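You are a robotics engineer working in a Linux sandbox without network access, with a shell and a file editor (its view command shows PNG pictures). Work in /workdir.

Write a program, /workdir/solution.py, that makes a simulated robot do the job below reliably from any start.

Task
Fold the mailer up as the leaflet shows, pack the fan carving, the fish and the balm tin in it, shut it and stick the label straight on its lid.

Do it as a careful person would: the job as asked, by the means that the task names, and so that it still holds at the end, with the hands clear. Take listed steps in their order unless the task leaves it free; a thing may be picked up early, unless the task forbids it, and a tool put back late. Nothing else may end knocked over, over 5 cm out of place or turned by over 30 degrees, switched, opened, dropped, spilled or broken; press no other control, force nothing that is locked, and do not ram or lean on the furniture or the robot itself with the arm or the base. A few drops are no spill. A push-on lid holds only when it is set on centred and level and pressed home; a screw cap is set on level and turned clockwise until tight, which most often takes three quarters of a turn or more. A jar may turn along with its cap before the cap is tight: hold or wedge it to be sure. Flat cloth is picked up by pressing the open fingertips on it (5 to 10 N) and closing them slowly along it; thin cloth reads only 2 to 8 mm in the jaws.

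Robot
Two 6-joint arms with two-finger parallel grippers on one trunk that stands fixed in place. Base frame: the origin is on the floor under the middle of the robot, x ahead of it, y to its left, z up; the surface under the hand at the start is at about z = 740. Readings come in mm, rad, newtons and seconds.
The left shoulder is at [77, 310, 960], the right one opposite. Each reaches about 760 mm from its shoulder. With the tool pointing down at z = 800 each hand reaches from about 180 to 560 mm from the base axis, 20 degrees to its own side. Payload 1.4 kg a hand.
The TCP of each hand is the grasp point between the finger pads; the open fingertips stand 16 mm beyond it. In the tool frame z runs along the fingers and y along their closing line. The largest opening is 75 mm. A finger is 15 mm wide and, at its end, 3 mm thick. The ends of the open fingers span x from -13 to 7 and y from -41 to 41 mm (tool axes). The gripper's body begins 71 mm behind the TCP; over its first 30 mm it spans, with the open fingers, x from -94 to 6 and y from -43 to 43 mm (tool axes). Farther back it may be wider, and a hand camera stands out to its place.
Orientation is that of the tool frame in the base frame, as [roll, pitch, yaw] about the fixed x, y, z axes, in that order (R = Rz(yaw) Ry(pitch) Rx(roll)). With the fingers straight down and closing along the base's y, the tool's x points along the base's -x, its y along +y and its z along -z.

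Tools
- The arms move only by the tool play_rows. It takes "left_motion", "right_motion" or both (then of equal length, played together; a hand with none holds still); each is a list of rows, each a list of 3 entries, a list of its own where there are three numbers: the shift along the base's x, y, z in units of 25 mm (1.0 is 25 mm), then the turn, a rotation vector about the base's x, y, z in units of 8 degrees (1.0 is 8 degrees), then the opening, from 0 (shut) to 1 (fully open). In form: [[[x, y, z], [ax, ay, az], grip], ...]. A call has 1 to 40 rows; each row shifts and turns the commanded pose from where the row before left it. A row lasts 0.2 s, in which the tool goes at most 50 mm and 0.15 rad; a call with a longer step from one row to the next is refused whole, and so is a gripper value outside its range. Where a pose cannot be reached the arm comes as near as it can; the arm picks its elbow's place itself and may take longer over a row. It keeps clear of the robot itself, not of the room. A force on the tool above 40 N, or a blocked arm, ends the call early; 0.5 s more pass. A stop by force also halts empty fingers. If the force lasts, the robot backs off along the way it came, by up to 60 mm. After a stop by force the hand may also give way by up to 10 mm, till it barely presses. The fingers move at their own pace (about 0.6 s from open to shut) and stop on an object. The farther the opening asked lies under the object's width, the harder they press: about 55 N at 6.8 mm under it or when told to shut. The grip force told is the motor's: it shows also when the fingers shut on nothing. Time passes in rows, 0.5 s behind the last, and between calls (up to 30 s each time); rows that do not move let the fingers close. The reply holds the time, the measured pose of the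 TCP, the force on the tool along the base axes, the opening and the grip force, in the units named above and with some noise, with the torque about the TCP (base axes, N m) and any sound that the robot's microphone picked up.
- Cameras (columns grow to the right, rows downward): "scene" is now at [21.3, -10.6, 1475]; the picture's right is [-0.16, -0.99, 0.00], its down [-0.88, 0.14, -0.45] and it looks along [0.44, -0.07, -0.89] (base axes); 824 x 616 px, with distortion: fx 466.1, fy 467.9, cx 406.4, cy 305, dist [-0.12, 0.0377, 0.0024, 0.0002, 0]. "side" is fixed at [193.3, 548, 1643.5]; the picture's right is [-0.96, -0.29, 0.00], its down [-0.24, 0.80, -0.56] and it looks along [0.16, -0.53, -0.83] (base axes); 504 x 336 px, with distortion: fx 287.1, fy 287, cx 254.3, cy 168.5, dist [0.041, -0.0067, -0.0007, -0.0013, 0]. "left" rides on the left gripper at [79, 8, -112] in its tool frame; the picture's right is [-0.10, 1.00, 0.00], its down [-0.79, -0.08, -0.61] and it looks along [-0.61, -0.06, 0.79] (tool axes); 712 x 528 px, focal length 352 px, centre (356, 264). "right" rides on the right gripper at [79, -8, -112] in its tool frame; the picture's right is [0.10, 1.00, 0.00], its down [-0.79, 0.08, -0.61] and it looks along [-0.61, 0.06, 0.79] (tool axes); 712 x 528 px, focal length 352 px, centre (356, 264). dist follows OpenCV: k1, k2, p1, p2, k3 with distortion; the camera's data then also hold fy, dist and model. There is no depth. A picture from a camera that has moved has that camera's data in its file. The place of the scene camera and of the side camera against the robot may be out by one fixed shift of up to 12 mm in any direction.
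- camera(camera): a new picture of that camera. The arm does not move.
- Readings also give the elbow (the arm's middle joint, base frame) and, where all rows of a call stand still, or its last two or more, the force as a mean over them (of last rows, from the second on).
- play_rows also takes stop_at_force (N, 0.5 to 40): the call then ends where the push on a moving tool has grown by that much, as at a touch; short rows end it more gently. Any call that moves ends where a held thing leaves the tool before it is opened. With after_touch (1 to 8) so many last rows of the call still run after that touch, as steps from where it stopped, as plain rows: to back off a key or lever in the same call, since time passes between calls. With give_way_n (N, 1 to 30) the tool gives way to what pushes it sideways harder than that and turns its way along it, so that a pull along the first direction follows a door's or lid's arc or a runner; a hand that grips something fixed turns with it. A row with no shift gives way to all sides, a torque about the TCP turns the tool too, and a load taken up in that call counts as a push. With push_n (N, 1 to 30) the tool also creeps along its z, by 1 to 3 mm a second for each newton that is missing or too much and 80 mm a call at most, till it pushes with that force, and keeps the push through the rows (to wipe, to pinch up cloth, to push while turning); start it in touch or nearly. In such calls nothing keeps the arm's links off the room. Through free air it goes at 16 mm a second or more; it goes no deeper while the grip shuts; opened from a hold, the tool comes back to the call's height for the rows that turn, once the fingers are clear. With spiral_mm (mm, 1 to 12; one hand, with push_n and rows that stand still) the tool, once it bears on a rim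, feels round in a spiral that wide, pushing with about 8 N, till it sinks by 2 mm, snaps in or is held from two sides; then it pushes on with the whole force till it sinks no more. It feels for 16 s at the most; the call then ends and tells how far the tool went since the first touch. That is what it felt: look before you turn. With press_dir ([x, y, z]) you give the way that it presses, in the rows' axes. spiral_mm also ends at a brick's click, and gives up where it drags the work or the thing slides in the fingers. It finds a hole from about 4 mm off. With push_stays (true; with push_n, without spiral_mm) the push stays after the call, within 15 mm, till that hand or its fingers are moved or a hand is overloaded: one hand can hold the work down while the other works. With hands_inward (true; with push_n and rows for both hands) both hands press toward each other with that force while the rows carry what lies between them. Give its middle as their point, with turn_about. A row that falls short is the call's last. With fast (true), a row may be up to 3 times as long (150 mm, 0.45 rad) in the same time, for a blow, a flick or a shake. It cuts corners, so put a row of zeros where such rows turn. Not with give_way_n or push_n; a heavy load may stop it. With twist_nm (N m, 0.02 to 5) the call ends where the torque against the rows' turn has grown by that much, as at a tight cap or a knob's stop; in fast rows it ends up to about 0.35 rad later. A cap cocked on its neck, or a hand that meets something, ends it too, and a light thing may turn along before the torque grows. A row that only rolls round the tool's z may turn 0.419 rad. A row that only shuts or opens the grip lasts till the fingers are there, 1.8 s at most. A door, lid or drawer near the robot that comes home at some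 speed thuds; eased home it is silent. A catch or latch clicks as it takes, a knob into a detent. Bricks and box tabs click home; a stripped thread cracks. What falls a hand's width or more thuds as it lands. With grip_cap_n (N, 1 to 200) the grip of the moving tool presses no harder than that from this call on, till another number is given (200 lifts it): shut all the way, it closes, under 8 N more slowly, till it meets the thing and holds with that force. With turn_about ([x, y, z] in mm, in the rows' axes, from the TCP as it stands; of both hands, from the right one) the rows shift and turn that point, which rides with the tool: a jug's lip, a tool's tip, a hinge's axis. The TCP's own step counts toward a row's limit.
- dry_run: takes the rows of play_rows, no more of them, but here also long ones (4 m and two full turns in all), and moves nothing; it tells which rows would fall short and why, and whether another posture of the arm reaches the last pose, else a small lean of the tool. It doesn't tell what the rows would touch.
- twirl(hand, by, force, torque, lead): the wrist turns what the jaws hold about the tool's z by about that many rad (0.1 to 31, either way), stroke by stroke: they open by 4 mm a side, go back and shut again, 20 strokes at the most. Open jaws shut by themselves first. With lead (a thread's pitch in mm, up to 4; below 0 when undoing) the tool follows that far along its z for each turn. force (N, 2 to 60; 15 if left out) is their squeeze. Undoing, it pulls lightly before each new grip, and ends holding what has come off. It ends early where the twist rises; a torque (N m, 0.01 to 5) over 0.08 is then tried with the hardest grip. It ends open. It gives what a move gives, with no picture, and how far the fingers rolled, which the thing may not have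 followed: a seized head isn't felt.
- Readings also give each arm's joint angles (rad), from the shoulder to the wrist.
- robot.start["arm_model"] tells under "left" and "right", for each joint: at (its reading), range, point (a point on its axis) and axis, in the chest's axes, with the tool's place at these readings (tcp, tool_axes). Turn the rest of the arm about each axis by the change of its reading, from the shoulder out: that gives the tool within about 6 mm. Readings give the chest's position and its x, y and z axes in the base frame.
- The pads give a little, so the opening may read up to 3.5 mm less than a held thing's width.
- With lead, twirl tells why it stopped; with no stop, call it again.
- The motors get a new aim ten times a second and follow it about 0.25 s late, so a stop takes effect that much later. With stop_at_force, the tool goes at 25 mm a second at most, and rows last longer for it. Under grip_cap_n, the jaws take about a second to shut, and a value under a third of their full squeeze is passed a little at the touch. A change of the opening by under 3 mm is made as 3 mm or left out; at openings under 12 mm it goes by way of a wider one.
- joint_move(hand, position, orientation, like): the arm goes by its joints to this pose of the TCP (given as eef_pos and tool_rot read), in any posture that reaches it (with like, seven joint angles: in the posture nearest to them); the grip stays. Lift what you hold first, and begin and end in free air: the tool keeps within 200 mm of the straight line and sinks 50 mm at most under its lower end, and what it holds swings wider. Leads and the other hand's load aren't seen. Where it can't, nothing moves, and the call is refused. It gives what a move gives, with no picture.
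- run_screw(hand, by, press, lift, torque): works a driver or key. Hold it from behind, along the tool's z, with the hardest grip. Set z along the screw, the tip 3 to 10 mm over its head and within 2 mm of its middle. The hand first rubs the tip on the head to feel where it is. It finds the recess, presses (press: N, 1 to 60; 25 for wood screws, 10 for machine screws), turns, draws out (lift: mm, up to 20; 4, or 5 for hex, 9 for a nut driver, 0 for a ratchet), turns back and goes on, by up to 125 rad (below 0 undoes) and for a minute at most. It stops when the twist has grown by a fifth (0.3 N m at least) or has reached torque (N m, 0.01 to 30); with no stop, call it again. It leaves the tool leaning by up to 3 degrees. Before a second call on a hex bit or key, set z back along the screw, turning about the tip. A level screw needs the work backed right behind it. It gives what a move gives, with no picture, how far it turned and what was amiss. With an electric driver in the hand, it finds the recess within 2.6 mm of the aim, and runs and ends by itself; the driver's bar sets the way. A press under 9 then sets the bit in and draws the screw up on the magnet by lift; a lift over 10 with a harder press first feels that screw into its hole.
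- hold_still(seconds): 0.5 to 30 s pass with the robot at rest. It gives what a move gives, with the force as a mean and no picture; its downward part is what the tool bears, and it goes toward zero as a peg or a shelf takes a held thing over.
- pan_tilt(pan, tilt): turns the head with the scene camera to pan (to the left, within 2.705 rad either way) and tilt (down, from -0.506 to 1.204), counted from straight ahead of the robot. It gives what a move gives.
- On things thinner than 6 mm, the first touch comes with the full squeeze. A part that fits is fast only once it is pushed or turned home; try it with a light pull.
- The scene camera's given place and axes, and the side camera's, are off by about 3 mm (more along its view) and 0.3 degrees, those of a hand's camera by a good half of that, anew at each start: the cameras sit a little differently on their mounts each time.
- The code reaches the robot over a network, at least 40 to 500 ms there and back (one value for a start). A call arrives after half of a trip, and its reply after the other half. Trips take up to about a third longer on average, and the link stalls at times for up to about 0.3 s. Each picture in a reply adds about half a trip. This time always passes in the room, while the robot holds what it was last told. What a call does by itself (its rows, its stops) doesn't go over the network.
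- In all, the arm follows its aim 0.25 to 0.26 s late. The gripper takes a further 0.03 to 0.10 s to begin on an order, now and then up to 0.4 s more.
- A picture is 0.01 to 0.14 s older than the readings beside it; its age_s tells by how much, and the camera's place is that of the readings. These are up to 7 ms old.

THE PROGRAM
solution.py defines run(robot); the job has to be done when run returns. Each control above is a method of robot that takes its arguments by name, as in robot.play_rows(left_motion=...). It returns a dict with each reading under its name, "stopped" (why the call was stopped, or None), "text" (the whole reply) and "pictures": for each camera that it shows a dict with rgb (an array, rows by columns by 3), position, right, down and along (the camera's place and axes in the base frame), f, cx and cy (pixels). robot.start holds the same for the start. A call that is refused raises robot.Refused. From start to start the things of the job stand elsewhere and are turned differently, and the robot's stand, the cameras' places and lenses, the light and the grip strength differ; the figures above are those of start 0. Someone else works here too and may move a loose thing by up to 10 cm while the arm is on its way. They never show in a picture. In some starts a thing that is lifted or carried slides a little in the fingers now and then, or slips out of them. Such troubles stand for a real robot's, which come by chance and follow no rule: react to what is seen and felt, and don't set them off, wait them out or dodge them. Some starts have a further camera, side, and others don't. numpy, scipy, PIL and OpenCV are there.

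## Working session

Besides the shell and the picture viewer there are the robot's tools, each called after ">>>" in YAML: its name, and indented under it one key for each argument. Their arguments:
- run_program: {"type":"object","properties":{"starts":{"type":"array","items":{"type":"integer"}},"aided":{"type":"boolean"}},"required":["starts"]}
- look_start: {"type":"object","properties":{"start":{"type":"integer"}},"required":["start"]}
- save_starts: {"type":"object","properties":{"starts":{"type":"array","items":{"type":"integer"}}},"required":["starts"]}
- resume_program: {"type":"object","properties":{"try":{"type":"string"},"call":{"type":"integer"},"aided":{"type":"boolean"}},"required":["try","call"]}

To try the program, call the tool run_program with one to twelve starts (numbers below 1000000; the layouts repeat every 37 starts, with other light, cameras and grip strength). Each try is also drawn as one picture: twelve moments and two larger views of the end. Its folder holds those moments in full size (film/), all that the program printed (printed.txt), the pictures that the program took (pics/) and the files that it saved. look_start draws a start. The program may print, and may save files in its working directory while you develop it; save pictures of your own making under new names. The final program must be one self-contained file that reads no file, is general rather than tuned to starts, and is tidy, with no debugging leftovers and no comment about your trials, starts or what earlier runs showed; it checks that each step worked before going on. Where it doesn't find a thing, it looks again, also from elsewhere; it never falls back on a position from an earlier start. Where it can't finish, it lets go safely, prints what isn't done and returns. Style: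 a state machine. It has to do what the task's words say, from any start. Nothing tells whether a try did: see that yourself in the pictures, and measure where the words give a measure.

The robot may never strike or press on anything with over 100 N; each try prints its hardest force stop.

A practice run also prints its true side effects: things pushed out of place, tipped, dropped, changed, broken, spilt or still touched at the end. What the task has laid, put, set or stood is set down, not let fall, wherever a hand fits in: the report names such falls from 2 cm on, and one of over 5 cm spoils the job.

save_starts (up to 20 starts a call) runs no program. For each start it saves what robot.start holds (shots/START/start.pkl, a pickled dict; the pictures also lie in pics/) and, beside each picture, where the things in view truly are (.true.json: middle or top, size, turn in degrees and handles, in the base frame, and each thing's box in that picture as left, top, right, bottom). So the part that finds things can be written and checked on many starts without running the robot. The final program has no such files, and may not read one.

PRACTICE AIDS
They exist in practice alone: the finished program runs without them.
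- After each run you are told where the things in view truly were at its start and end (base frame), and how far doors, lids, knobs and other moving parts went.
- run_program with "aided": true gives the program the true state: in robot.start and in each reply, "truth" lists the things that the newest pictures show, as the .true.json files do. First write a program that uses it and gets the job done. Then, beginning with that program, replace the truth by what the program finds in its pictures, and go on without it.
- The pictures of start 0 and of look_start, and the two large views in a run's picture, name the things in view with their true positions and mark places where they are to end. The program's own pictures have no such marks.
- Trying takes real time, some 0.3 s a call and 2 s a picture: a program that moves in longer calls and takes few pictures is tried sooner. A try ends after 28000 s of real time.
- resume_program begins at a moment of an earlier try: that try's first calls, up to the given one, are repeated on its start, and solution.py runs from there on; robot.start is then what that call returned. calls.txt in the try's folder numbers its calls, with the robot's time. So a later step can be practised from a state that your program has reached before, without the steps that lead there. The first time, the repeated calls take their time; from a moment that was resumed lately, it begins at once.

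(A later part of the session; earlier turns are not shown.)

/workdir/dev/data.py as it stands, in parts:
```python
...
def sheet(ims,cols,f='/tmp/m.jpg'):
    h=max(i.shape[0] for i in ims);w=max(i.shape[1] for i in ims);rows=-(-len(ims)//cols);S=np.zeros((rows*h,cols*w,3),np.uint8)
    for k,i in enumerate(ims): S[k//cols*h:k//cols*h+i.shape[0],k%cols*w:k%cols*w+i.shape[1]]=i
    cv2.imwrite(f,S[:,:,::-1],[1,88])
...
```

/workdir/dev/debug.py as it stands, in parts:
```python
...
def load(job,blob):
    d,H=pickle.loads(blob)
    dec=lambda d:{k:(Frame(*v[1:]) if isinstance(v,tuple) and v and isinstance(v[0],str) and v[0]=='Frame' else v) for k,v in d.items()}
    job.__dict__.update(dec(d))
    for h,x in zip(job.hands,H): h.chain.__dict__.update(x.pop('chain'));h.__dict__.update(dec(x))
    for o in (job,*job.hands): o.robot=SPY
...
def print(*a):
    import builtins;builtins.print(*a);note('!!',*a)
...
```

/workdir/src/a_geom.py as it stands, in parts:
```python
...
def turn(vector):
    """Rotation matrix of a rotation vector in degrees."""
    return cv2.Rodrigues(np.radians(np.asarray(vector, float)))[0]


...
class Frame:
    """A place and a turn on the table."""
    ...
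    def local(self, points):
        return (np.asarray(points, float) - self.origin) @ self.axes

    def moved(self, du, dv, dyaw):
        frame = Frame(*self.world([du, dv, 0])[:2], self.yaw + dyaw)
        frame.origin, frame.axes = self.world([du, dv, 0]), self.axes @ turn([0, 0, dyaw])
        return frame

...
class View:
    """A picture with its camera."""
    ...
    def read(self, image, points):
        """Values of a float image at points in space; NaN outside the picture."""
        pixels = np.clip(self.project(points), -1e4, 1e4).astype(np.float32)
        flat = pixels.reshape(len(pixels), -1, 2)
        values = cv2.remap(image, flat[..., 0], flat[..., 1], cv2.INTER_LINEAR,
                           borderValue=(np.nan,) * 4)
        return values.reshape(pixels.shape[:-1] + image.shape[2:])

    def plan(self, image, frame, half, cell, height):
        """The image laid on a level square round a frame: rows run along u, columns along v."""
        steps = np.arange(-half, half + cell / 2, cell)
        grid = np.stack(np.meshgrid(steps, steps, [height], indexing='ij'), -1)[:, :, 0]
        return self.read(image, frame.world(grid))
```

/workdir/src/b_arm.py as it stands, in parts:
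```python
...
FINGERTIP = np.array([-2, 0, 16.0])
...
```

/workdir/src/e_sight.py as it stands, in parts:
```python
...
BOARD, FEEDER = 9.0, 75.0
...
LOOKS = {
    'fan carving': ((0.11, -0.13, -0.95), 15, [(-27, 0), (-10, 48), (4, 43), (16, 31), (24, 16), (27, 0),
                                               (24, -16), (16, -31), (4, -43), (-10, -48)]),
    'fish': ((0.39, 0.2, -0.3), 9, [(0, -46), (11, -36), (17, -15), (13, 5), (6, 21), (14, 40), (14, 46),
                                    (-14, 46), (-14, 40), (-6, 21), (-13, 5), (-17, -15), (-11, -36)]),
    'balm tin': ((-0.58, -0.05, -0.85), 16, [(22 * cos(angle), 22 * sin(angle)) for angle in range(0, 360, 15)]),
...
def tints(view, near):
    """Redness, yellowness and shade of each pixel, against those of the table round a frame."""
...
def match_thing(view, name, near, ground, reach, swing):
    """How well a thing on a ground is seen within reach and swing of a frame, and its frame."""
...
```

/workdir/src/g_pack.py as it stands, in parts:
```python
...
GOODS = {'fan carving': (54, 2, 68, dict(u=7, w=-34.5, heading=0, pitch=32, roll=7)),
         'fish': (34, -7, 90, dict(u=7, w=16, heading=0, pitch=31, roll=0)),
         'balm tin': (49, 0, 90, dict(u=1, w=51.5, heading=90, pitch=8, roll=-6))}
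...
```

```bash
cd /workdir && cat > dev/y2.py <<'E'
exec(open('/workdir/dev/data.py').read())
D=pickle.load(open('/tmp/looks.pkl','rb'))
def view(p):
    v=View(dict(p['cam'],rgb=cv2.imread(p['f'])[:,:,::-1].copy()));v.place,v.axes=p['pose']
    if p['tool']: t,A=p['tool'];v.mount=A.T@(v.place-t),A.T@v.axes
    return v
def looks():
    for d,r in D.items():
        seen=set();P=r['pics']
        for i,p in enumerate(P):
            if p['name']=='left' and p['n']>450:
                tip=p['tool'][0]+p['tool'][1]@FINGERTIP
                for n in GOODS:
                    if n not in r['things']: continue
                    t=Frame(*r['things'][n]);q=t.local(tip)
                    kind='hover' if np.linalg.norm(q-[-10,25,84])<22 else 'low' if np.linalg.norm(q-[0,-8,44])<22 else None
                    if kind and (n,kind) not in seen:
                        if not seen:
                            for m in GOODS: yield d,m,'scene',[x for x in P[:i] if x['name']=='scene'][-1],Frame(*r['things'][m])
                        seen.add((n,kind));yield d,n,kind,p,t
if __name__=='__main__':
    R=[]
    for d,n,kind,p,t in looks():
        v=view(p)
        near=Frame(450,D[d]['lane']+200) if kind=='scene' else t
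        s,f=match_thing(v,n,near,BOARD,*((330,180) if kind=='scene' else (120,20)))
        im=tints(v,near);own=np.nanmedian(v.plan(im,t,10,2,BOARD+12).reshape(-1,3),0)
        R.append((d,n,kind,s,np.r_[t.local(f.origin)[:2],(f.yaw-t.yaw+180)%360-180],own))
    pickle.dump(R,open('/tmp/R.pkl','wb'))
    np.set_printoptions(precision=2)
    for n in GOODS:
        for kind in('scene','hover','low'):
            S=sorted([r for r in R if r[1]==n and r[2]==kind],key=lambda r:r[3]);O=np.array([r[5] for r in S])
            print(n,kind,len(S),'score',np.percentile([r[3] for r in S],[0,5,25,50]),'tint',np.median(O,0),'sd',O.std(0),'min',O.min(0),'max',O.max(0))
            for r in S:
                if r[3]<0.3 or np.hypot(*r[4][:2])>7: print('    ',r[0][5:],'%.2f'%r[3],r[4],r[5])
E
time python3 dev/y2.py
```

```text
fan carving scene 83 score [0.36 0.63 0.69 0.72] tint [ 0.12 -0.1  -0.88] sd [0.02 0.01 0.05] min [ 0.1  -0.13 -1.05] max [ 0.2  -0.06 -0.68]
fan carving hover 83 score [0.23 0.43 0.61 0.67] tint [ 0.14 -0.08 -1.11] sd [0.03 0.02 0.08] min [ 0.11 -0.1  -1.26] max [ 0.29 -0.01 -0.82]
     089_start122 0.23 [100.26 -35.36  14.  ] [ 0.29 -0.01 -0.82]
     084_start1 0.28 [-0.  2. -5.] [ 0.24 -0.01 -0.89]
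     088_start105 0.32 [-5.91 11.    3.  ] [ 0.22 -0.04 -0.95]
     087_start34 0.48 [-4.96  9.59  1.  ] [ 0.2  -0.04 -0.99]
     086_start57 0.49 [-2.87 10.59  1.  ] [ 0.21 -0.08 -1.11]
     089_start115 0.55 [-3.92 13.18  0.5 ] [ 0.16 -0.07 -1.12]
     087_start35 0.57 [-6.45  9.46  3.  ] [ 0.17 -0.06 -0.96]
     085_start5 0.59 [-2.  8.  1.] [ 0.16 -0.06 -1.18]
     084_start5 0.60 [-2.  8.  2.] [ 0.15 -0.07 -1.15]
     085_start22 0.60 [ 0.5 10.  -1. ] [ 0.14 -0.08 -1.24]
     084_start22 0.62 [-0.46 11.63  0.5 ] [ 0.13 -0.08 -1.21]
     087_start47 0.63 [-4.  12.   0.5] [ 0.14 -0.08 -1.17]
     088_start111 0.63 [-6.5  8.   0. ] [ 0.13 -0.08 -1.22]
     085_start4 0.63 [-6.42 11.13  2.  ] [ 0.14 -0.09 -1.17]
     089_start123 0.64 [-0.92  7.09  3.  ] [ 0.16 -0.06 -1.08]
     088_start106 0.64 [-3.  8. -1.] [ 0.13 -0.07 -1.19]
     088_start109 0.64 [-4.83 12.09  0.5 ] [ 0.14 -0.09 -1.18]
     085_start9 0.64 [-4.45  9.46  3.  ] [ 0.15 -0.07 -1.12]
     087_start31 0.65 [-2.42  9.13  2.  ] [ 0.14 -0.07 -1.18]
     088_start100 0.65 [-5.   10.09  3.  ] [ 0.13 -0.08 -1.13]
     085_start0 0.66 [-5.96 11.5   2.  ] [ 0.13 -0.09 -1.17]
     085_start14 0.68 [-2.87  6.59  3.  ] [ 0.14 -0.08 -1.11]
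     087_start14 0.68 [-3.    8.09  3.  ] [ 0.13 -0.08 -1.1 ]
     089_start114 0.68 [-4.54 14.45  3.  ] [ 0.13 -0.08 -1.14]
     088_start102 0.68 [-1.96 11.5   1.  ] [ 0.15 -0.08 -1.11]
     088_start107 0.69 [-3.    8.09  3.  ] [ 0.14 -0.08 -1.13]
     082_start26 0.70 [1. 7. 1.] [ 0.13 -0.08 -1.11]
     086_start10 0.70 [-2.04  8.5   3.  ] [ 0.14 -0.07 -1.07]
     087_start32 0.70 [-6.42 15.13  2.  ] [ 0.12 -0.1  -1.15]
     084_start27 0.70 [-2.59  6.95  5.  ] [ 0.15 -0.07 -1.05]
     089_start121 0.70 [-2.5   9.96  3.  ] [ 0.13 -0.07 -1.11]
     084_start63 0.70 [-3.   10.09  3.  ] [ 0.14 -0.09 -1.1 ]
     086_start61 0.70 [-6.04  8.5   2.  ] [ 0.14 -0.07 -1.14]
     083_start12 0.71 [-3.5 11.   0. ] [ 0.13 -0.1  -1.14]
     083_start22 0.71 [ 3. 11.  0.] [ 0.12 -0.1  -1.21]
     086_start60 0.71 [-2.  8.  3.] [ 0.13 -0.09 -1.13]
     083_start26 0.71 [-0.5  7.5  1. ] [ 0.12 -0.08 -1.09]
     084_start29 0.72 [-5.55 10.54  2.5 ] [ 0.13 -0.08 -1.11]
     083_start0 0.72 [-4.   8.5 -1. ] [ 0.11 -0.1  -1.12]
     088_start104 0.72 [-6.04 10.5   3.  ] [ 0.13 -0.08 -1.12]
     087_start53 0.73 [-3.5  12.04  3.  ] [ 0.13 -0.07 -1.05]
     086_start45 0.73 [-3.55 16.54  3.  ] [ 0.13 -0.1  -1.15]
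     088_start103 0.74 [-10.46  13.63   3.  ] [ 0.13 -0.09 -1.09]
     082_start31 0.74 [2.  7.5 1. ] [ 0.13 -0.1  -1.11]
     083_start31 0.74 [2.5 7.  1. ] [ 0.13 -0.09 -1.11]
fan carving low 78 score [0.2  0.31 0.44 0.53] tint [ 0.15 -0.06 -1.3 ] sd [0.03 0.02 0.14] min [ 0.12 -0.09 -1.6 ] max [ 0.25  0.01 -0.77]
     084_start1 0.20 [ 0.45  1.46 -5.  ] [ 0.24  0.01 -0.77]
     089_start122 0.24 [-0.51 -0.13 -7.  ] [ 0.24  0.01 -0.88]
     084_start17 0.25 [-1.  8. -2.] [ 0.22 -0.01 -1.46]
     088_start105 0.28 [-7.05 12.59  3.  ] [ 0.23 -0.01 -1.  ]
     084_start22 0.38 [-1.33 14.05  0.5 ] [ 0.15 -0.07 -1.53]
     087_start34 0.39 [-5.5  12.04  2.5 ] [ 0.21 -0.02 -1.03]
     083_start17 0.39 [-0.  8.  1.] [ 0.18 -0.04 -1.34]
     085_start22 0.39 [-0.42 13.13  0.5 ] [ 0.14 -0.07 -1.53]
     089_start115 0.40 [-5.05 16.59  3.  ] [ 0.18 -0.04 -1.28]
     089_start118 0.40 [-2.  8. -1.] [ 0.14 -0.03 -1.6 ]
     088_start111 0.41 [-6.  7.  0.] [ 0.16 -0.04 -1.54]
     087_start28 0.42 [-1.  7. -1.] [ 0.17 -0.04 -1.41]
     086_start57 0.42 [-4.  10.   1.5] [ 0.19 -0.07 -1.37]
     088_start106 0.43 [-3.   9.5 -1.5] [ 0.16 -0.02 -1.45]
     086_start52 0.44 [-2.42  7.13  0.5 ] [ 0.14 -0.06 -1.49]
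     084_start5 0.46 [-2.51  8.13  2.  ] [ 0.16 -0.03 -1.4 ]
     085_start0 0.47 [-6.51 12.13  2.  ] [ 0.15 -0.05 -1.48]
     088_start109 0.47 [-6.09 15.    3.  ] [ 0.14 -0.06 -1.48]
     087_start31 0.48 [-3.55 10.54  3.  ] [ 0.16 -0.05 -1.41]
     085_start5 0.48 [-2.96  9.59  3.  ] [ 0.17 -0.05 -1.4 ]
     087_start47 0.49 [-4.04 14.5   2.  ] [ 0.14 -0.06 -1.4 ]
     085_start9 0.49 [-4.5   9.96  3.  ] [ 0.17 -0.04 -1.3 ]
     085_start4 0.50 [-6.59 12.95  3.  ] [ 0.14 -0.07 -1.41]
     083_start22 0.51 [ 2.5 12.5  0. ] [ 0.13 -0.09 -1.42]
     088_start100 0.53 [-4.42 11.13  3.  ] [ 0.13 -0.06 -1.35]
     089_start114 0.53 [-6.09 15.    3.  ] [ 0.13 -0.06 -1.34]
     087_start35 0.54 [-6.96 11.59  3.  ] [ 0.17 -0.05 -1.06]
     084_start29 0.55 [-7.55 10.54  3.  ] [ 0.15 -0.06 -1.35]
     088_start102 0.56 [-2.  12.   2.5] [ 0.16 -0.06 -1.23]
     083_start0 0.56 [-2.04  9.5  -2.  ] [ 0.12 -0.09 -1.31]
     088_start107 0.57 [-3.41  9.05  3.  ] [ 0.14 -0.07 -1.36]
     087_start32 0.57 [-8.54 16.45  3.  ] [ 0.13 -0.08 -1.35]
     089_start123 0.57 [-2.5   7.96  3.  ] [ 0.16 -0.05 -1.2 ]
     083_start26 0.58 [0.  9.5 1. ] [ 0.13 -0.07 -1.29]
     083_start31 0.58 [ 4.   9.5 -0.5] [ 0.14 -0.08 -1.31]
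     084_start63 0.58 [-4. 10.  3.] [ 0.14 -0.07 -1.26]
     085_start14 0.58 [-3.5   8.04  3.  ] [ 0.15 -0.06 -1.3 ]
     086_start61 0.58 [-6.54 10.45  3.  ] [ 0.16 -0.05 -1.32]
     088_start101 0.59 [1.   8.09 5.  ] [ 0.15 -0.06 -1.26]
     084_start27 0.60 [-2.96  9.59  5.  ] [ 0.16 -0.05 -1.21]
     089_start117 0.60 [-5.    6.09  3.  ] [ 0.14 -0.07 -1.31]
     087_start14 0.60 [-4.  8.  5.] [ 0.14 -0.06 -1.3 ]
     088_start104 0.61 [-7.55 12.54  3.  ] [ 0.14 -0.07 -1.32]
     089_start121 0.61 [-2.92 11.09  3.  ] [ 0.14 -0.06 -1.3 ]
     087_start53 0.62 [-5.41 13.05  3.  ] [ 0.15 -0.06 -1.2 ]
     083_start12 0.62 [-3.5 14.  -0.5] [ 0.14 -0.09 -1.23]
     086_start60 0.62 [-2.96 11.59  3.  ] [ 0.13 -0.08 -1.35]
     085_start11 0.63 [-3.55  6.54  3.  ] [ 0.14 -0.08 -1.23]
     087_start11 0.64 [-3.55  6.54  3.  ] [ 0.14 -0.08 -1.23]
     086_start10 0.65 [-3.5  10.04  3.  ] [ 0.14 -0.06 -1.21]
     086_start45 0.66 [-6.04 16.5   4.  ] [ 0.13 -0.09 -1.28]
     088_start103 0.67 [-11.5   14.04   3.  ] [ 0.14 -0.07 -1.21]
fish scene 83 score [0.48 0.63 0.66 0.68] tint [ 0.38  0.19 -0.28] sd [0.02 0.02 0.04] min [ 0.26  0.16 -0.39] max [ 0.43  0.26 -0.05]
fish hover 80 score [0.3  0.44 0.6  0.65] tint [ 0.42  0.23 -0.51] sd [0.13 0.1  0.05] min [-0.25 -0.3  -0.6 ] max [ 0.49  0.35 -0.3 ]
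     083_start3 0.40 [-5.5  6.5  1. ] [ 0.45  0.29 -0.43]
     088_start105 0.44 [-6.  12.  -0.5] [ 0.44  0.29 -0.41]
     087_start34 0.44 [65.51  1.22  9.  ] [-0.24 -0.27 -0.43]
     089_start120 0.50 [-7.   5.5  1. ] [ 0.44  0.28 -0.4 ]
     085_start2 0.51 [46.54  5.55  4.  ] [-0.22 -0.3  -0.6 ]
     089_start115 0.53 [-3.  11.5  1. ] [ 0.43  0.26 -0.47]
     085_start7 0.54 [-5.   5.  -0.5] [ 0.45  0.25 -0.52]
     086_start52 0.56 [-5.  6.  1.] [ 0.43  0.25 -0.57]
     084_start22 0.57 [ 0.5 11.5 -1. ] [ 0.42  0.23 -0.57]
     085_start22 0.58 [ 0.5 11.5 -1. ] [ 0.42  0.22 -0.56]
     088_start106 0.58 [-2.5  7.5 -1. ] [ 0.42  0.24 -0.53]
     083_start12 0.58 [-4.5 13.  -0.5] [ 0.41  0.21 -0.58]
     088_start111 0.59 [-8.   6.5  1. ] [ 0.42  0.22 -0.58]
     085_start4 0.61 [-6.5 11.   1. ] [ 0.42  0.23 -0.53]
     083_start0 0.61 [-4.   9.5 -1. ] [ 0.43  0.22 -0.54]
     088_start102 0.62 [ 0.5  9.  -1. ] [ 0.43  0.25 -0.41]
     087_start31 0.62 [-3.  9.  1.] [ 0.43  0.23 -0.53]
     087_start47 0.62 [-3.5 13.  -1. ] [ 0.42  0.22 -0.51]
     088_start109 0.62 [-4.5 11.   1. ] [ 0.42  0.22 -0.51]
     088_start110 0.62 [-4.5  7.   1. ] [ 0.42  0.25 -0.52]
     084_start63 0.63 [-4.   9.5 -0.5] [ 0.43  0.25 -0.51]
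     085_start0 0.63 [-5.   9.5 -0.5] [ 0.42  0.22 -0.53]
     083_start31 0.63 [-2.   9.5  1. ] [ 0.43  0.23 -0.53]
     082_start31 0.63 [-2.5  8.   1. ] [ 0.43  0.23 -0.52]
     087_start32 0.64 [-5. 13.  1.] [ 0.43  0.23 -0.48]
     087_start35 0.65 [-6.  9.  0.] [ 0.42  0.27 -0.39]
     086_start57 0.65 [-1. 10.  0.] [ 0.42  0.21 -0.51]
     089_start114 0.65 [-2.  11.5  1. ] [ 0.41  0.23 -0.49]
     085_start9 0.65 [-3.5  9.   1. ] [ 0.42  0.24 -0.47]
     088_start100 0.65 [-6.  9.  1.] [ 0.41  0.23 -0.52]
     082_start26 0.66 [-120.17  -27.53   17.5 ] [-0.25 -0.27 -0.57]
     086_start49 0.67 [-5.   5.5 -0.5] [ 0.43  0.25 -0.49]
     084_start29 0.67 [-4.5  7.  -0.5] [ 0.42  0.23 -0.5 ]
     088_start103 0.67 [-9.  12.   0.5] [ 0.41  0.25 -0.48]
     082_start21 0.67 [-7.  1.  1.] [ 0.42  0.22 -0.56]
     089_start123 0.67 [-1.5  7.   0. ] [ 0.42  0.25 -0.45]
     085_start11 0.68 [-5.5  4.5  0. ] [ 0.43  0.23 -0.47]
     085_start14 0.69 [-4.5  5.5  1. ] [ 0.42  0.23 -0.49]
     088_start108 0.69 [-6.5  4.   0.5] [ 0.42  0.24 -0.52]
     089_start121 0.70 [-2.5  9.   0. ] [ 0.42  0.23 -0.46]
     082_start8 0.70 [-4.5  5.5  1. ] [ 0.42  0.24 -0.51]
     087_start14 0.70 [-4.5  5.5  1. ] [ 0.42  0.22 -0.48]
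     089_start117 0.71 [-6.  5.  0.] [ 0.43  0.23 -0.52]
     086_start60 0.71 [-3.   6.5  1. ] [ 0.41  0.22 -0.47]
     086_start10 0.71 [-4.  8.  1.] [ 0.42  0.23 -0.46]
     088_start107 0.71 [-2.  8.  1.] [ 0.41  0.22 -0.49]
     088_start104 0.71 [-6.5  7.   1. ] [ 0.41  0.22 -0.49]
     087_start53 0.71 [-1.   9.5  0. ] [ 0.41  0.24 -0.4 ]
     086_start61 0.71 [-6.5  7.  -1. ] [ 0.41  0.23 -0.49]
     086_start45 0.74 [-0.5 12.   1. ] [ 0.41  0.23 -0.45]
     087_start11 0.74 [-5.5  5.5  0. ] [ 0.42  0.22 -0.46]
fish low 73 score [0.22 0.28 0.43 0.49] tint [ 0.45  0.29 -0.82] sd [0.08 0.07 0.14] min [-0.24 -0.27 -1.07] max [ 0.55  0.39 -0.34]
     084_start1 0.22 [ 1.   1.  -0.5] [ 0.55  0.39 -0.34]
     083_start3 0.24 [-6.  4.  1.] [ 0.52  0.38 -0.56]
     089_start122 0.26 [-3. -3.  0.] [ 0.5   0.39 -0.42]
     084_start17 0.27 [-1.5  3.5  1. ] [ 0.54  0.33 -0.95]
     088_start105 0.30 [-5.5  9.5 -0.5] [ 0.48  0.35 -0.52]
     089_start115 0.37 [-2.   8.5  1. ] [ 0.48  0.33 -0.65]
     085_start22 0.38 [ 1.5  9.  -1. ] [ 0.43  0.27 -0.96]
     084_start22 0.38 [ 1.  10.  -0.5] [ 0.43  0.27 -0.93]
     086_start57 0.40 [-1.   7.5 -0.5] [ 0.5   0.25 -0.89]
     088_start111 0.40 [-7.5  4.   1. ] [ 0.45  0.29 -1.02]
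     087_start47 0.42 [-2.  11.5 -1. ] [ 0.47  0.26 -0.83]
     083_start12 0.44 [-3.5 10.  -0.5] [ 0.44  0.27 -0.75]
     088_start108 0.47 [68.58  7.59  9.  ] [-0.24 -0.27 -0.75]
     088_start109 0.48 [-2.5 10.   1. ] [ 0.45  0.27 -0.88]
     083_start31 0.48 [-2.5  7.   1. ] [ 0.45  0.29 -0.86]
     083_start0 0.49 [-4.   8.5 -1. ] [ 0.44  0.26 -0.82]
     087_start31 0.49 [-3.   7.5  1. ] [ 0.46  0.29 -0.88]
     089_start114 0.49 [-2.  9.  0.] [ 0.45  0.28 -0.82]
     085_start0 0.49 [-4.   7.5 -1. ] [ 0.45  0.27 -0.91]
     088_start102 0.50 [ 1.   7.5 -0.5] [ 0.47  0.31 -0.62]
     085_start4 0.51 [-5.  8.  1.] [ 0.45  0.26 -0.88]
     088_start100 0.52 [-5.5  7.   0. ] [ 0.45  0.28 -0.81]
     084_start29 0.52 [-5.   5.5 -0.5] [ 0.44  0.28 -0.83]
     088_start103 0.56 [-8.5 10.   0. ] [ 0.44  0.29 -0.67]
     086_start61 0.56 [-5.   6.5 -0.5] [ 0.45  0.28 -0.83]
     087_start35 0.56 [-4.5  7.   0. ] [ 0.46  0.31 -0.53]
     087_start32 0.57 [-2.5 13.   0. ] [ 0.43  0.26 -0.75]
     088_start104 0.57 [-6.  6.  1.] [ 0.43  0.27 -0.82]
     087_start53 0.59 [-1.   7.5  0. ] [ 0.45  0.28 -0.61]
     086_start45 0.62 [0.  9.5 0. ] [ 0.43  0.26 -0.7 ]
balm tin scene 83 score [0.34 0.48 0.6  0.66] tint [-0.39 -0.08 -0.45] sd [0.02 0.01 0.05] min [-0.45 -0.11 -0.58] max [-0.35 -0.04 -0.28]
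balm tin hover 78 score [0.28 0.33 0.43 0.49] tint [-0.38 -0.02 -0.94] sd [0.11 0.03 0.17] min [-0.72 -0.28 -1.33] max [-0.24  0.04 -0.6 ]
     086_start52 0.28 [-5.   4.5  0. ] [-0.59 -0.01 -1.29]
     085_start22 0.32 [-0.  7.  0.] [-0.34 -0.03 -1.03]
     084_start22 0.34 [-0.5  7.   0. ] [-0.35 -0.04 -1.  ]
     084_start63 0.35 [-5.  6.  0.] [-0.6  -0.02 -1.15]
     088_start103 0.35 [-9.  6.  0.] [-0.72 -0.03 -1.14]
     088_start111 0.43 [-8.   5.5  0. ] [-0.6  -0.   -1.31]
     085_start0 0.44 [-4.5  5.5  0. ] [-0.35 -0.02 -0.87]
     088_start105 0.47 [-6.  5.  0.] [-0.65 -0.01 -1.2 ]
     088_start100 0.49 [-7.  7.  0.] [-0.57 -0.02 -1.16]
     087_start47 0.50 [-2.5  8.   0. ] [-0.35 -0.03 -0.99]
     086_start61 0.55 [-5.5  4.5  0. ] [-0.58 -0.01 -1.16]
     084_start29 0.56 [-5.  5.  0.] [-0.49 -0.02 -1.06]
     085_start4 0.63 [47.5 -5.   0. ] [-0.24 -0.28 -0.75]
balm tin low 74 score [0.11 0.15 0.19 0.22] tint [-0.44 -0.01 -1.09] sd [0.13 0.05 0.18] min [-0.76 -0.27 -1.44] max [-0.23  0.06 -0.7 ]
     086_start52 0.11 [-5.  4.  0.] [-0.57  0.   -1.4 ]
     089_start116 0.12 [-5.  2.  0.] [-0.62 -0.   -1.42]
     085_start22 0.14 [0. 6. 0.] [-0.36 -0.03 -1.09]
     084_start22 0.14 [0.  6.5 0. ] [-0.36 -0.03 -1.15]
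     086_start45 0.15 [0. 3. 0.] [-0.39 -0.05 -0.82]
     087_start28 0.16 [-1.5  4.   0. ] [-0.43  0.01 -1.1 ]
     085_start13 0.16 [-4.5  3.   0. ] [-0.54  0.01 -1.35]
     087_start39 0.17 [-2.5  1.5  0. ] [-0.53  0.01 -1.2 ]
     089_start115 0.17 [-2.5  3.   0. ] [-0.39  0.03 -0.92]
     088_start111 0.17 [-8.   4.5  0. ] [-0.64  0.02 -1.44]
     087_start34 0.18 [-3.5  1.5  0. ] [-0.42  0.01 -0.87]
     087_start25 0.18 [-4.   1.5  0. ] [-0.41 -0.03 -1.07]
     088_start103 0.18 [-9.   4.5  0. ] [-0.76 -0.02 -1.2 ]
     085_start0 0.18 [-4.5  4.5  0. ] [-0.4  -0.01 -1.18]
     084_start17 0.18 [-3.   4.5  0. ] [-0.3   0.02 -0.99]
     088_start106 0.19 [-2.5  3.5  0. ] [-0.35  0.   -1.08]
     085_start5 0.19 [-2.  2.  0.] [-0.34 -0.02 -0.79]
     087_start53 0.19 [-1.   1.5  0. ] [-0.47 -0.02 -0.91]
     089_start117 0.19 [-5.  3.  0.] [-0.57 -0.02 -1.24]
     089_start121 0.19 [-3.   4.5  0. ] [-0.44 -0.   -1.06]
     089_start119 0.20 [-4.5  2.5  0. ] [-0.47 -0.01 -1.17]
     085_start6 0.20 [-2.5  1.5  0. ] [-0.32 -0.04 -0.95]
     088_start110 0.20 [-4.5  2.5  0. ] [-0.57  0.01 -1.26]
     087_start47 0.20 [-2.5  7.   0. ] [-0.33 -0.02 -1.02]
     083_start20 0.20 [-4.   3.5  0. ] [-0.48 -0.01 -1.25]
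     084_start63 0.21 [-5.  4.  0.] [-0.56 -0.02 -1.19]
     085_start9 0.21 [-4.  3.  0.] [-0.34 -0.   -1.05]
     084_start5 0.21 [-2.  2.  0.] [-0.31 -0.02 -0.78]
     083_start21 0.21 [-5.5  2.   0. ] [-0.65 -0.01 -1.3 ]
     084_start36 0.21 [ 46.5 -27.5   0. ] [-0.24 -0.26 -0.71]
     083_start0 0.21 [-4.5  4.   0. ] [-0.38 -0.01 -1.14]
     088_start102 0.22 [1.  4.5 0. ] [-0.31 -0.01 -0.7 ]
     083_start19 0.22 [-1.5 -0.5  0. ] [-0.42 -0.02 -1.06]
     084_start58 0.22 [-4.  -0.5  0. ] [-0.65 -0.03 -1.31]
     086_start49 0.22 [-5.  -0.5  0. ] [-0.67 -0.01 -1.27]
     087_start32 0.22 [-2.5  6.5  0. ] [-0.51 -0.02 -1.24]
     089_start112 0.22 [ 0.5 -0.   0. ] [-0.5   0.02 -1.1 ]
     088_start108 0.22 [-6.5  2.   0. ] [-0.68 -0.01 -1.32]
     085_start7 0.23 [-4.  1.  0.] [-0.55  0.03 -1.08]
     088_start101 0.23 [1.5 3.5 0. ] [-0.28 -0.04 -0.72]
     083_start31 0.23 [-3.   5.5  0. ] [-0.28  0.   -1.07]
     089_start120 0.23 [-5.   1.5  0. ] [-0.63  0.03 -1.09]
     087_start35 0.23 [-4.   2.5  0. ] [-0.57  0.01 -1.01]
     084_start19 0.23 [-1.5 -0.5  0. ] [-0.41 -0.03 -0.94]
     087_start67 0.24 [-2.5  1.   0. ] [-0.39 -0.03 -0.91]
     085_start14 0.24 [-3.5  2.   0. ] [-0.53 -0.01 -1.22]
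     087_start31 0.24 [-4.   4.5  0. ] [-0.33 -0.   -1.08]
     083_start8 0.24 [-3.   3.5  0. ] [-0.47 -0.02 -1.17]
     083_start3 0.25 [-5.  2.  0.] [-0.5   0.06 -1.01]
     088_start100 0.25 [-7.  6.  0.] [-0.63 -0.01 -1.25]
     084_start27 0.25 [-1.   2.5  0. ] [-0.33 -0.01 -0.74]
     086_start61 0.25 [-5.5  5.   0. ] [-0.63 -0.01 -1.25]
     084_start29 0.25 [-5.   4.5  0. ] [-0.56 -0.01 -1.24]
     086_start70 0.25 [-3.5  1.5  0. ] [-0.6   0.   -1.16]
     089_start114 0.26 [-2.5  5.   0. ] [-0.31 -0.03 -0.78]
     083_start12 0.26 [-3.  3.  0.] [-0.46  0.01 -1.01]
     085_start2 0.26 [-2.5  2.5  0. ] [-0.34 -0.02 -0.94]
     089_start113 0.27 [-3.  1.  0.] [-0.33 -0.01 -0.92]
     088_start104 0.27 [-5.5  3.5  0. ] [-0.64 -0.01 -1.27]
     088_start109 0.27 [-4.   5.5  0. ] [-0.41 -0.   -1.27]
     089_start122 0.27 [-2.5 -0.5  0. ] [-0.53 -0.   -1.13]
     086_start60 0.27 [-2.   3.5  0. ] [-0.52 -0.02 -1.11]
     088_start107 0.27 [-1.5  5.5  0. ] [-0.4  -0.03 -1.03]
     086_start10 0.27 [-3.   3.5  0. ] [-0.32 -0.01 -0.83]
     084_start18 0.27 [-3.5  1.5  0. ] [-0.37 -0.02 -0.91]
     086_start57 0.30 [-1.5  5.5  0. ] [-0.34 -0.02 -0.91]
     088_start105 0.31 [-6.5  3.5  0. ] [-0.65  0.   -1.27]
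     089_start118 0.34 [ 57. -22.   0.] [-0.23 -0.25 -0.92]
     087_start14 0.71 [62.5 10.   0. ] [-0.24 -0.27 -0.78]
real	1m42.441s
user	1m37.872s
sys	0m2.120s
```

```bash
cd /workdir && cat > dev/y3.py <<'E'
__name__='x';exec(open('/workdir/dev/y2.py').read())
want=[('089_start122','fan carving'),('084_start17','fan carving'),('084_start1','fish'),('086_start52','balm tin'),('089_start116','balm tin'),('084_start36','balm tin')]
ims=[]
for d,n,kind,p,t in looks():
    if (d[5:],n) in want and kind=='low':
        v=view(p);tint=LOOKS[n][0];L=1/(1+(((tints(v,t)-tint)/(0.14,0.13,0.55))**2).sum(2)**2)
        ims+=[cv2.resize(x,None,fx=.6,fy=.6,interpolation=cv2.INTER_AREA) for x in (v.rgb,np.uint8(np.dstack([L]*3)*255))]
sheet(ims,4)
E
python3 dev/y3.py
```

```text
(no output)
```

View /tmp/m.jpg

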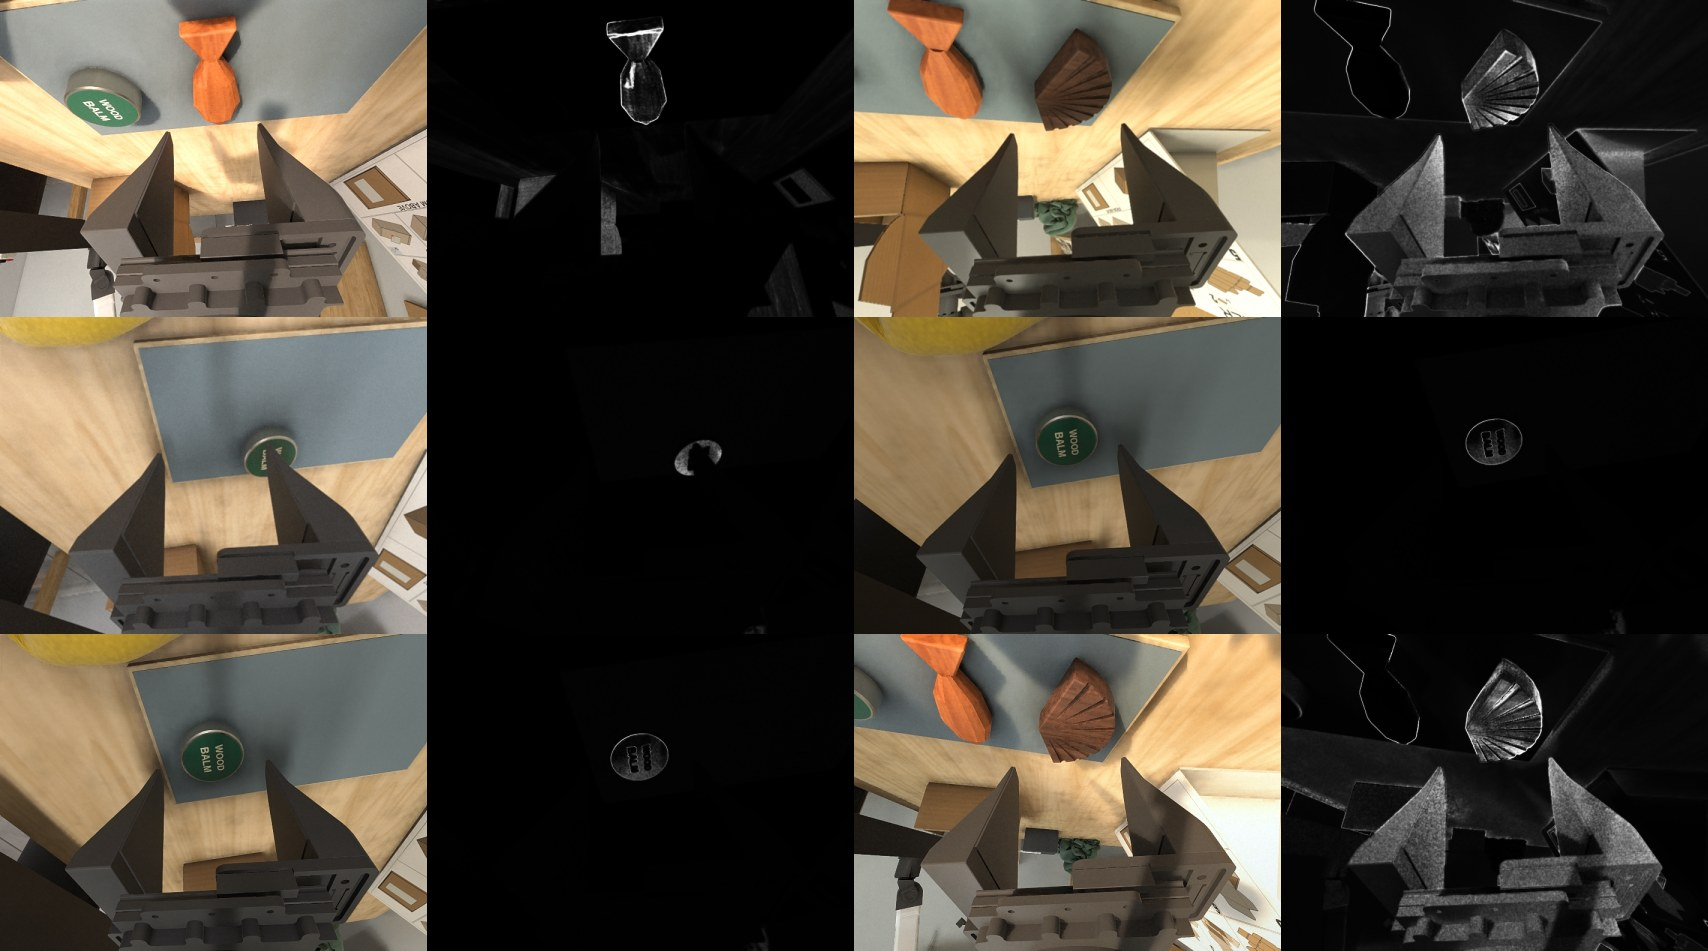

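```bash
cd /workdir && cat > dev/y4.py <<'E'
__name__='x';exec(open('/workdir/dev/y2.py').read())
R=pickle.load(open('/tmp/R.pkl','rb'));E={r[:3]:r[4] for r in R}
out=[];FING=[]
for d,n,kind,p,t in looks():
    v=view(p);e=E[d,n,kind]
    if (d[5:],n,kind)==('089_start122','fan carving','hover'): e=[0,0,0]
    t=t.moved(*e) if n!='balm tin' else t.moved(e[0],e[1],0)
    near=Frame(450,D[d]['lane']+200) if kind=='scene' else t
    im=tints(v,near);h=BOARD+LOOKS[n][1]
    out.append((d,n,kind,np.r_[near.local(t.origin)[:2],t.yaw-near.yaw],v.plan(im.astype(np.float32),near,398 if kind=='scene' else 188,2,h).astype(np.float16)))
    if kind!='scene': FING.append(np.median(im[330:380,190:220].reshape(-1,3),0))
pickle.dump(out,open('/tmp/plans.pkl','wb'))
np.set_printoptions(precision=2)
print('finger',*np.percentile(FING,[0,5,50,95,100],axis=0))
for n in GOODS:
    for kind in('scene','hover','low'):
        M=[];B=[]
        for d,m,k,e,P in out:
            if (m,k)==(n,kind):
                c=(np.array(LOOKS[n][2])@turn([0,0,e[2]])[:2,:2].T+e[:2])/2+len(P)//2
                s=cv2.fillPoly(np.zeros(P.shape[:2],np.uint8),[np.int32(c[:,::-1]*16)],1,shift=4)
                M.append(np.nanpercentile(P[cv2.erode(s,np.ones((3,3)))>0].astype(float),[20,50,80],axis=0))
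                B.append(np.nanmedian(P[cv2.dilate(s,np.ones((13,13)))>cv2.dilate(s,np.ones((7,7)))].astype(float),axis=0))
        M=np.array(M);print(n,kind,'lo',np.nanmin(M[:,0],0),'med',*np.nanpercentile(M[:,1],[0,50,100],axis=0),'hi',np.nanmax(M[:,2],0));print('   round',*np.nanpercentile(B,[0,50,100],axis=0))
E
time python3 dev/y4.py 2>&1 | grep -v Warn
```

```text
finger [-0.12 -0.23 -1.62] [-0.11 -0.2  -1.53] [-0.08 -0.15 -1.38] [-0.03 -0.1  -1.03] [ 0.06 -0.02 -0.83]
fan carving scene lo [ 0.08 -0.15 -1.1 ] med [ 0.11 -0.13 -1.02] [ 0.12 -0.1  -0.85] [ 0.2  -0.06 -0.64] hi [ 0.22 -0.03 -0.57]
   round [-0.26 -0.31 -0.73] [-0.22 -0.28 -0.53] [-0.08 -0.17 -0.33]
fan carving hover lo [ 0.1  -0.12 -1.4 ] med [ 0.13 -0.1  -1.23] [ 0.14 -0.07 -1.08] [ 0.28 -0.01 -0.82] hi [ 0.31  0.01 -0.74]
   round [-0.25 -0.3  -0.69] [-0.24 -0.26 -0.54] [-0.   -0.05 -0.39]
fan carving low lo [ 0.11 -0.12 -1.66] med [ 0.13 -0.09 -1.46] [ 0.15 -0.06 -1.25] [ 0.24 -0.   -0.79] hi [ 0.26  0.03 -0.68]
   round [-0.25 -0.28 -0.72] [-0.22 -0.25 -0.54] [ 0.01 -0.01 -0.34]
fish scene lo [ 0.24  0.11 -0.5 ] med [ 0.28  0.15 -0.42] [ 0.37  0.18 -0.3 ] [ 0.42  0.25 -0.07] hi [ 0.45  0.28 -0.04]
   round [-0.26 -0.33 -0.68] [-0.25 -0.29 -0.52] [-0.19 -0.26 -0.24]
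fish hover lo [ 0.37  0.18 -0.78] med [ 0.39  0.2  -0.64] [ 0.43  0.24 -0.51] [ 0.5   0.35 -0.31] hi [ 0.53  0.38 -0.26]
   round [-0.25 -0.31 -0.77] [-0.24 -0.27 -0.65] [-0.   -0.   -0.32]
fish low lo [ 0.41  0.21 -1.06] med [ 0.42  0.24 -0.88] [ 0.44  0.27 -0.7 ] [ 0.55  0.38 -0.34] hi [ 0.57  0.42 -0.27]
   round [-0.25 -0.3  -0.82] [-0.23 -0.27 -0.7 ] [-0.08 -0.22 -0.39]
balm tin scene lo [-0.64 -0.12 -0.94] med [-0.56 -0.1  -0.9 ] [-0.48 -0.06 -0.71] [-0.4  -0.02 -0.47] hi [-0.33 -0.   -0.2 ]
   round [-0.27 -0.32 -0.71] [-0.26 -0.29 -0.53] [-0.2  -0.26 -0.15]
balm tin hover lo [-0.76 -0.07 -1.42] med [-0.75 -0.05 -1.38] [-0.66 -0.01 -1.18] [-0.53  0.04 -0.9 ] hi [-0.23  0.05 -0.54]
   round [-0.27 -0.31 -0.85] [-0.25 -0.28 -0.73] [-0.09 -0.24 -0.4 ]
balm tin low lo [-0.87 -0.15 -1.52] med [-0.77 -0.08 -1.46] [-0.69 -0.   -1.29] [-0.18  0.06 -0.92] hi [-0.09  0.07 -0.69]
   round [-0.27 -0.31 -0.95] [-0.25 -0.28 -0.79] [-0.11 -0.24 -0.41]
real	0m27.937s
user	0m26.138s
sys	0m2.129s
```

```bash
cd /workdir && cat > dev/y5.py <<'E'
exec(open('/workdir/dev/data.py').read())
np.set_printoptions(precision=2)
PL=pickle.load(open('/tmp/plans.pkl','rb'))
from functools import lru_cache
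@lru_cache(None)
def kern(n,yaw):
    c=(np.array(LOOKS[n][-1])@turn([0,0,yaw])[:2,:2].T/2+34)[:,::-1];s=cv2.fillPoly(np.zeros((69,69),np.float32),[np.int32(c*16)],1,shift=4)
    k=np.subtract(*[cv2.GaussianBlur(s,(0,0),b/2) for b in(1.5,5)]);return k/k.clip(0).sum()
def ev(n,c,w):
    T={};F={}
    for d,m,k,e,P in PL:
        if m!=n: continue
        L=np.nan_to_num(1/(1+(((P.astype(np.float32)-np.float32(c))/np.float32(w))**2).sum(2)**2),nan=.3)
        sp=(len(P)-69)//2;r,cc=np.rint(e[:2]/2+sp).astype(int)
        S=cv2.matchTemplate(L,kern(n,int(round(e[2]))),cv2.TM_CCORR);T.setdefault(k,[]).append(S[max(r-1,0):r+2,max(cc-1,0):cc+2].max())
        S=np.max([cv2.matchTemplate(L,kern(n,y),cv2.TM_CCORR) for y in ([0] if n=='balm tin' else range(0,360,30) if k=='scene' else (-15,0,15))],0)
        S[max(r-22,0):r+23,max(cc-30,0):cc+31]=0;F.setdefault(k,[]).append(S.max())
    print(n,c,w,*['| %s T %s F %s'%(k,np.percentile(T[k],[0,5,50]),np.percentile(F[k],[95,100])) for k in T],flush=True)
if __name__=='__main__':
  for n,c,w in eval(sys.argv[1]): ev(n,c,w)
E
time python3 dev/y5.py "[('fan carving',c,w) for c,w in [((.11,-.13,-.95),(.14,.13,.55)),((.18,-.08,-1.05),(.14,.13,.6)),((.18,-.08,-1.1),(.15,.13,.7)),((.19,-.1,-1.1),(.16,.14,.8)),((.18,-.1,-1.1),(.16,.16,.7)),((.2,-.08,-1.1),(.16,.12,.8))]]+[('fish',c,w) for c,w in [((.39,.2,-.3),(.14,.13,.55)),((.44,.26,-.5),(.18,.18,.7)),((.45,.27,-.5),(.2,.22,.8)),((.46,.28,-.5),(.22,.22,.9))]]+[('balm tin',c,w) for c,w in [((-.58,-.05,-.85),(.14,.13,.55)),((-.6,-.03,-1.0),(.22,.14,.7)),((-.58,-.02,-1.0),(.26,.15,.8)),((-.56,-.02,-1.0),(.3,.15,.9))]]"
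```

```text
fan carving (0.11, -0.13, -0.95) (0.14, 0.13, 0.55) | scene T [0.37 0.63 0.7 ] F [0.17 0.18] | hover T [0.15 0.39 0.64] F [0.13 0.23] | low T [0.19 0.29 0.5 ] F [0.13 0.2 ]
fan carving (0.18, -0.08, -1.05) (0.14, 0.13, 0.6) | scene T [0.45 0.54 0.6 ] F [0.14 0.17] | hover T [0.4  0.61 0.71] F [0.1  0.13] | low T [0.38 0.5  0.66] F [0.11 0.11]
fan carving (0.18, -0.08, -1.1) (0.15, 0.13, 0.7) | scene T [0.46 0.53 0.61] F [0.15 0.18] | hover T [0.41 0.63 0.73] F [0.09 0.14] | low T [0.38 0.54 0.7 ] F [0.11 0.12]
fan carving (0.19, -0.1, -1.1) (0.16, 0.14, 0.8) | scene T [0.49 0.54 0.62] F [0.17 0.19] | hover T [0.42 0.61 0.73] F [0.09 0.15] | low T [0.37 0.54 0.7 ] F [0.1  0.13]
fan carving (0.18, -0.1, -1.1) (0.16, 0.16, 0.7) | scene T [0.45 0.56 0.63] F [0.16 0.19] | hover T [0.41 0.62 0.74] F [0.1  0.16] | low T [0.38 0.54 0.71] F [0.12 0.14]
fan carving (0.2, -0.08, -1.1) (0.16, 0.12, 0.8) | scene T [0.48 0.52 0.58] F [0.16 0.18] | hover T [0.47 0.62 0.72] F [0.1  0.12] | low T [0.4  0.55 0.69] F [0.1  0.11]
fish (0.39, 0.2, -0.3) (0.14, 0.13, 0.55) | scene T [0.42 0.54 0.61] F [0.21 0.21] | hover T [0.3  0.41 0.58] F [0.21 0.21] | low T [0.21 0.27 0.45] F [0.17 0.18]
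fish (0.44, 0.26, -0.5) (0.18, 0.18, 0.7) | scene T [0.31 0.45 0.53] F [0.19 0.2 ] | hover T [0.61 0.69 0.78] F [0.22 0.22] | low T [0.52 0.67 0.77] F [0.22 0.23]
fish (0.45, 0.27, -0.5) (0.2, 0.22, 0.8) | scene T [0.35 0.49 0.57] F [0.19 0.2 ] | hover T [0.66 0.72 0.8 ] F [0.22 0.22] | low T [0.64 0.72 0.8 ] F [0.22 0.22]
fish (0.46, 0.28, -0.5) (0.22, 0.22, 0.9) | scene T [0.36 0.48 0.55] F [0.19 0.2 ] | hover T [0.65 0.73 0.8 ] F [0.22 0.22] | low T [0.69 0.74 0.8 ] F [0.22 0.22]
balm tin (-0.58, -0.05, -0.85) (0.14, 0.13, 0.55) | scene T [0.27 0.34 0.48] F [0.01 0.01] | hover T [0.24 0.3  0.41] F [0.06 0.06] | low T [0.11 0.14 0.21] F [0.06 0.06]
balm tin (-0.6, -0.03, -1.0) (0.22, 0.14, 0.7) | scene T [0.36 0.39 0.5 ] F [0.01 0.01] | hover T [0.57 0.61 0.67] F [0.06 0.06] | low T [0.32 0.42 0.51] F [0.06 0.06]
balm tin (-0.58, -0.02, -1.0) (0.26, 0.15, 0.8) | scene T [0.43 0.47 0.56] F [0.01 0.01] | hover T [0.58 0.64 0.7 ] F [0.06 0.06] | low T [0.35 0.48 0.56] F [0.06 0.06]
balm tin (-0.56, -0.02, -1.0) (0.3, 0.15, 0.9) | scene T [0.49 0.52 0.61] F [0.02 0.02] | hover T [0.6  0.67 0.71] F [0.06 0.06] | low T [0.38 0.52 0.59] F [0.06 0.06]
real	0m22.388s
user	0m20.753s
sys	0m1.753s
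```

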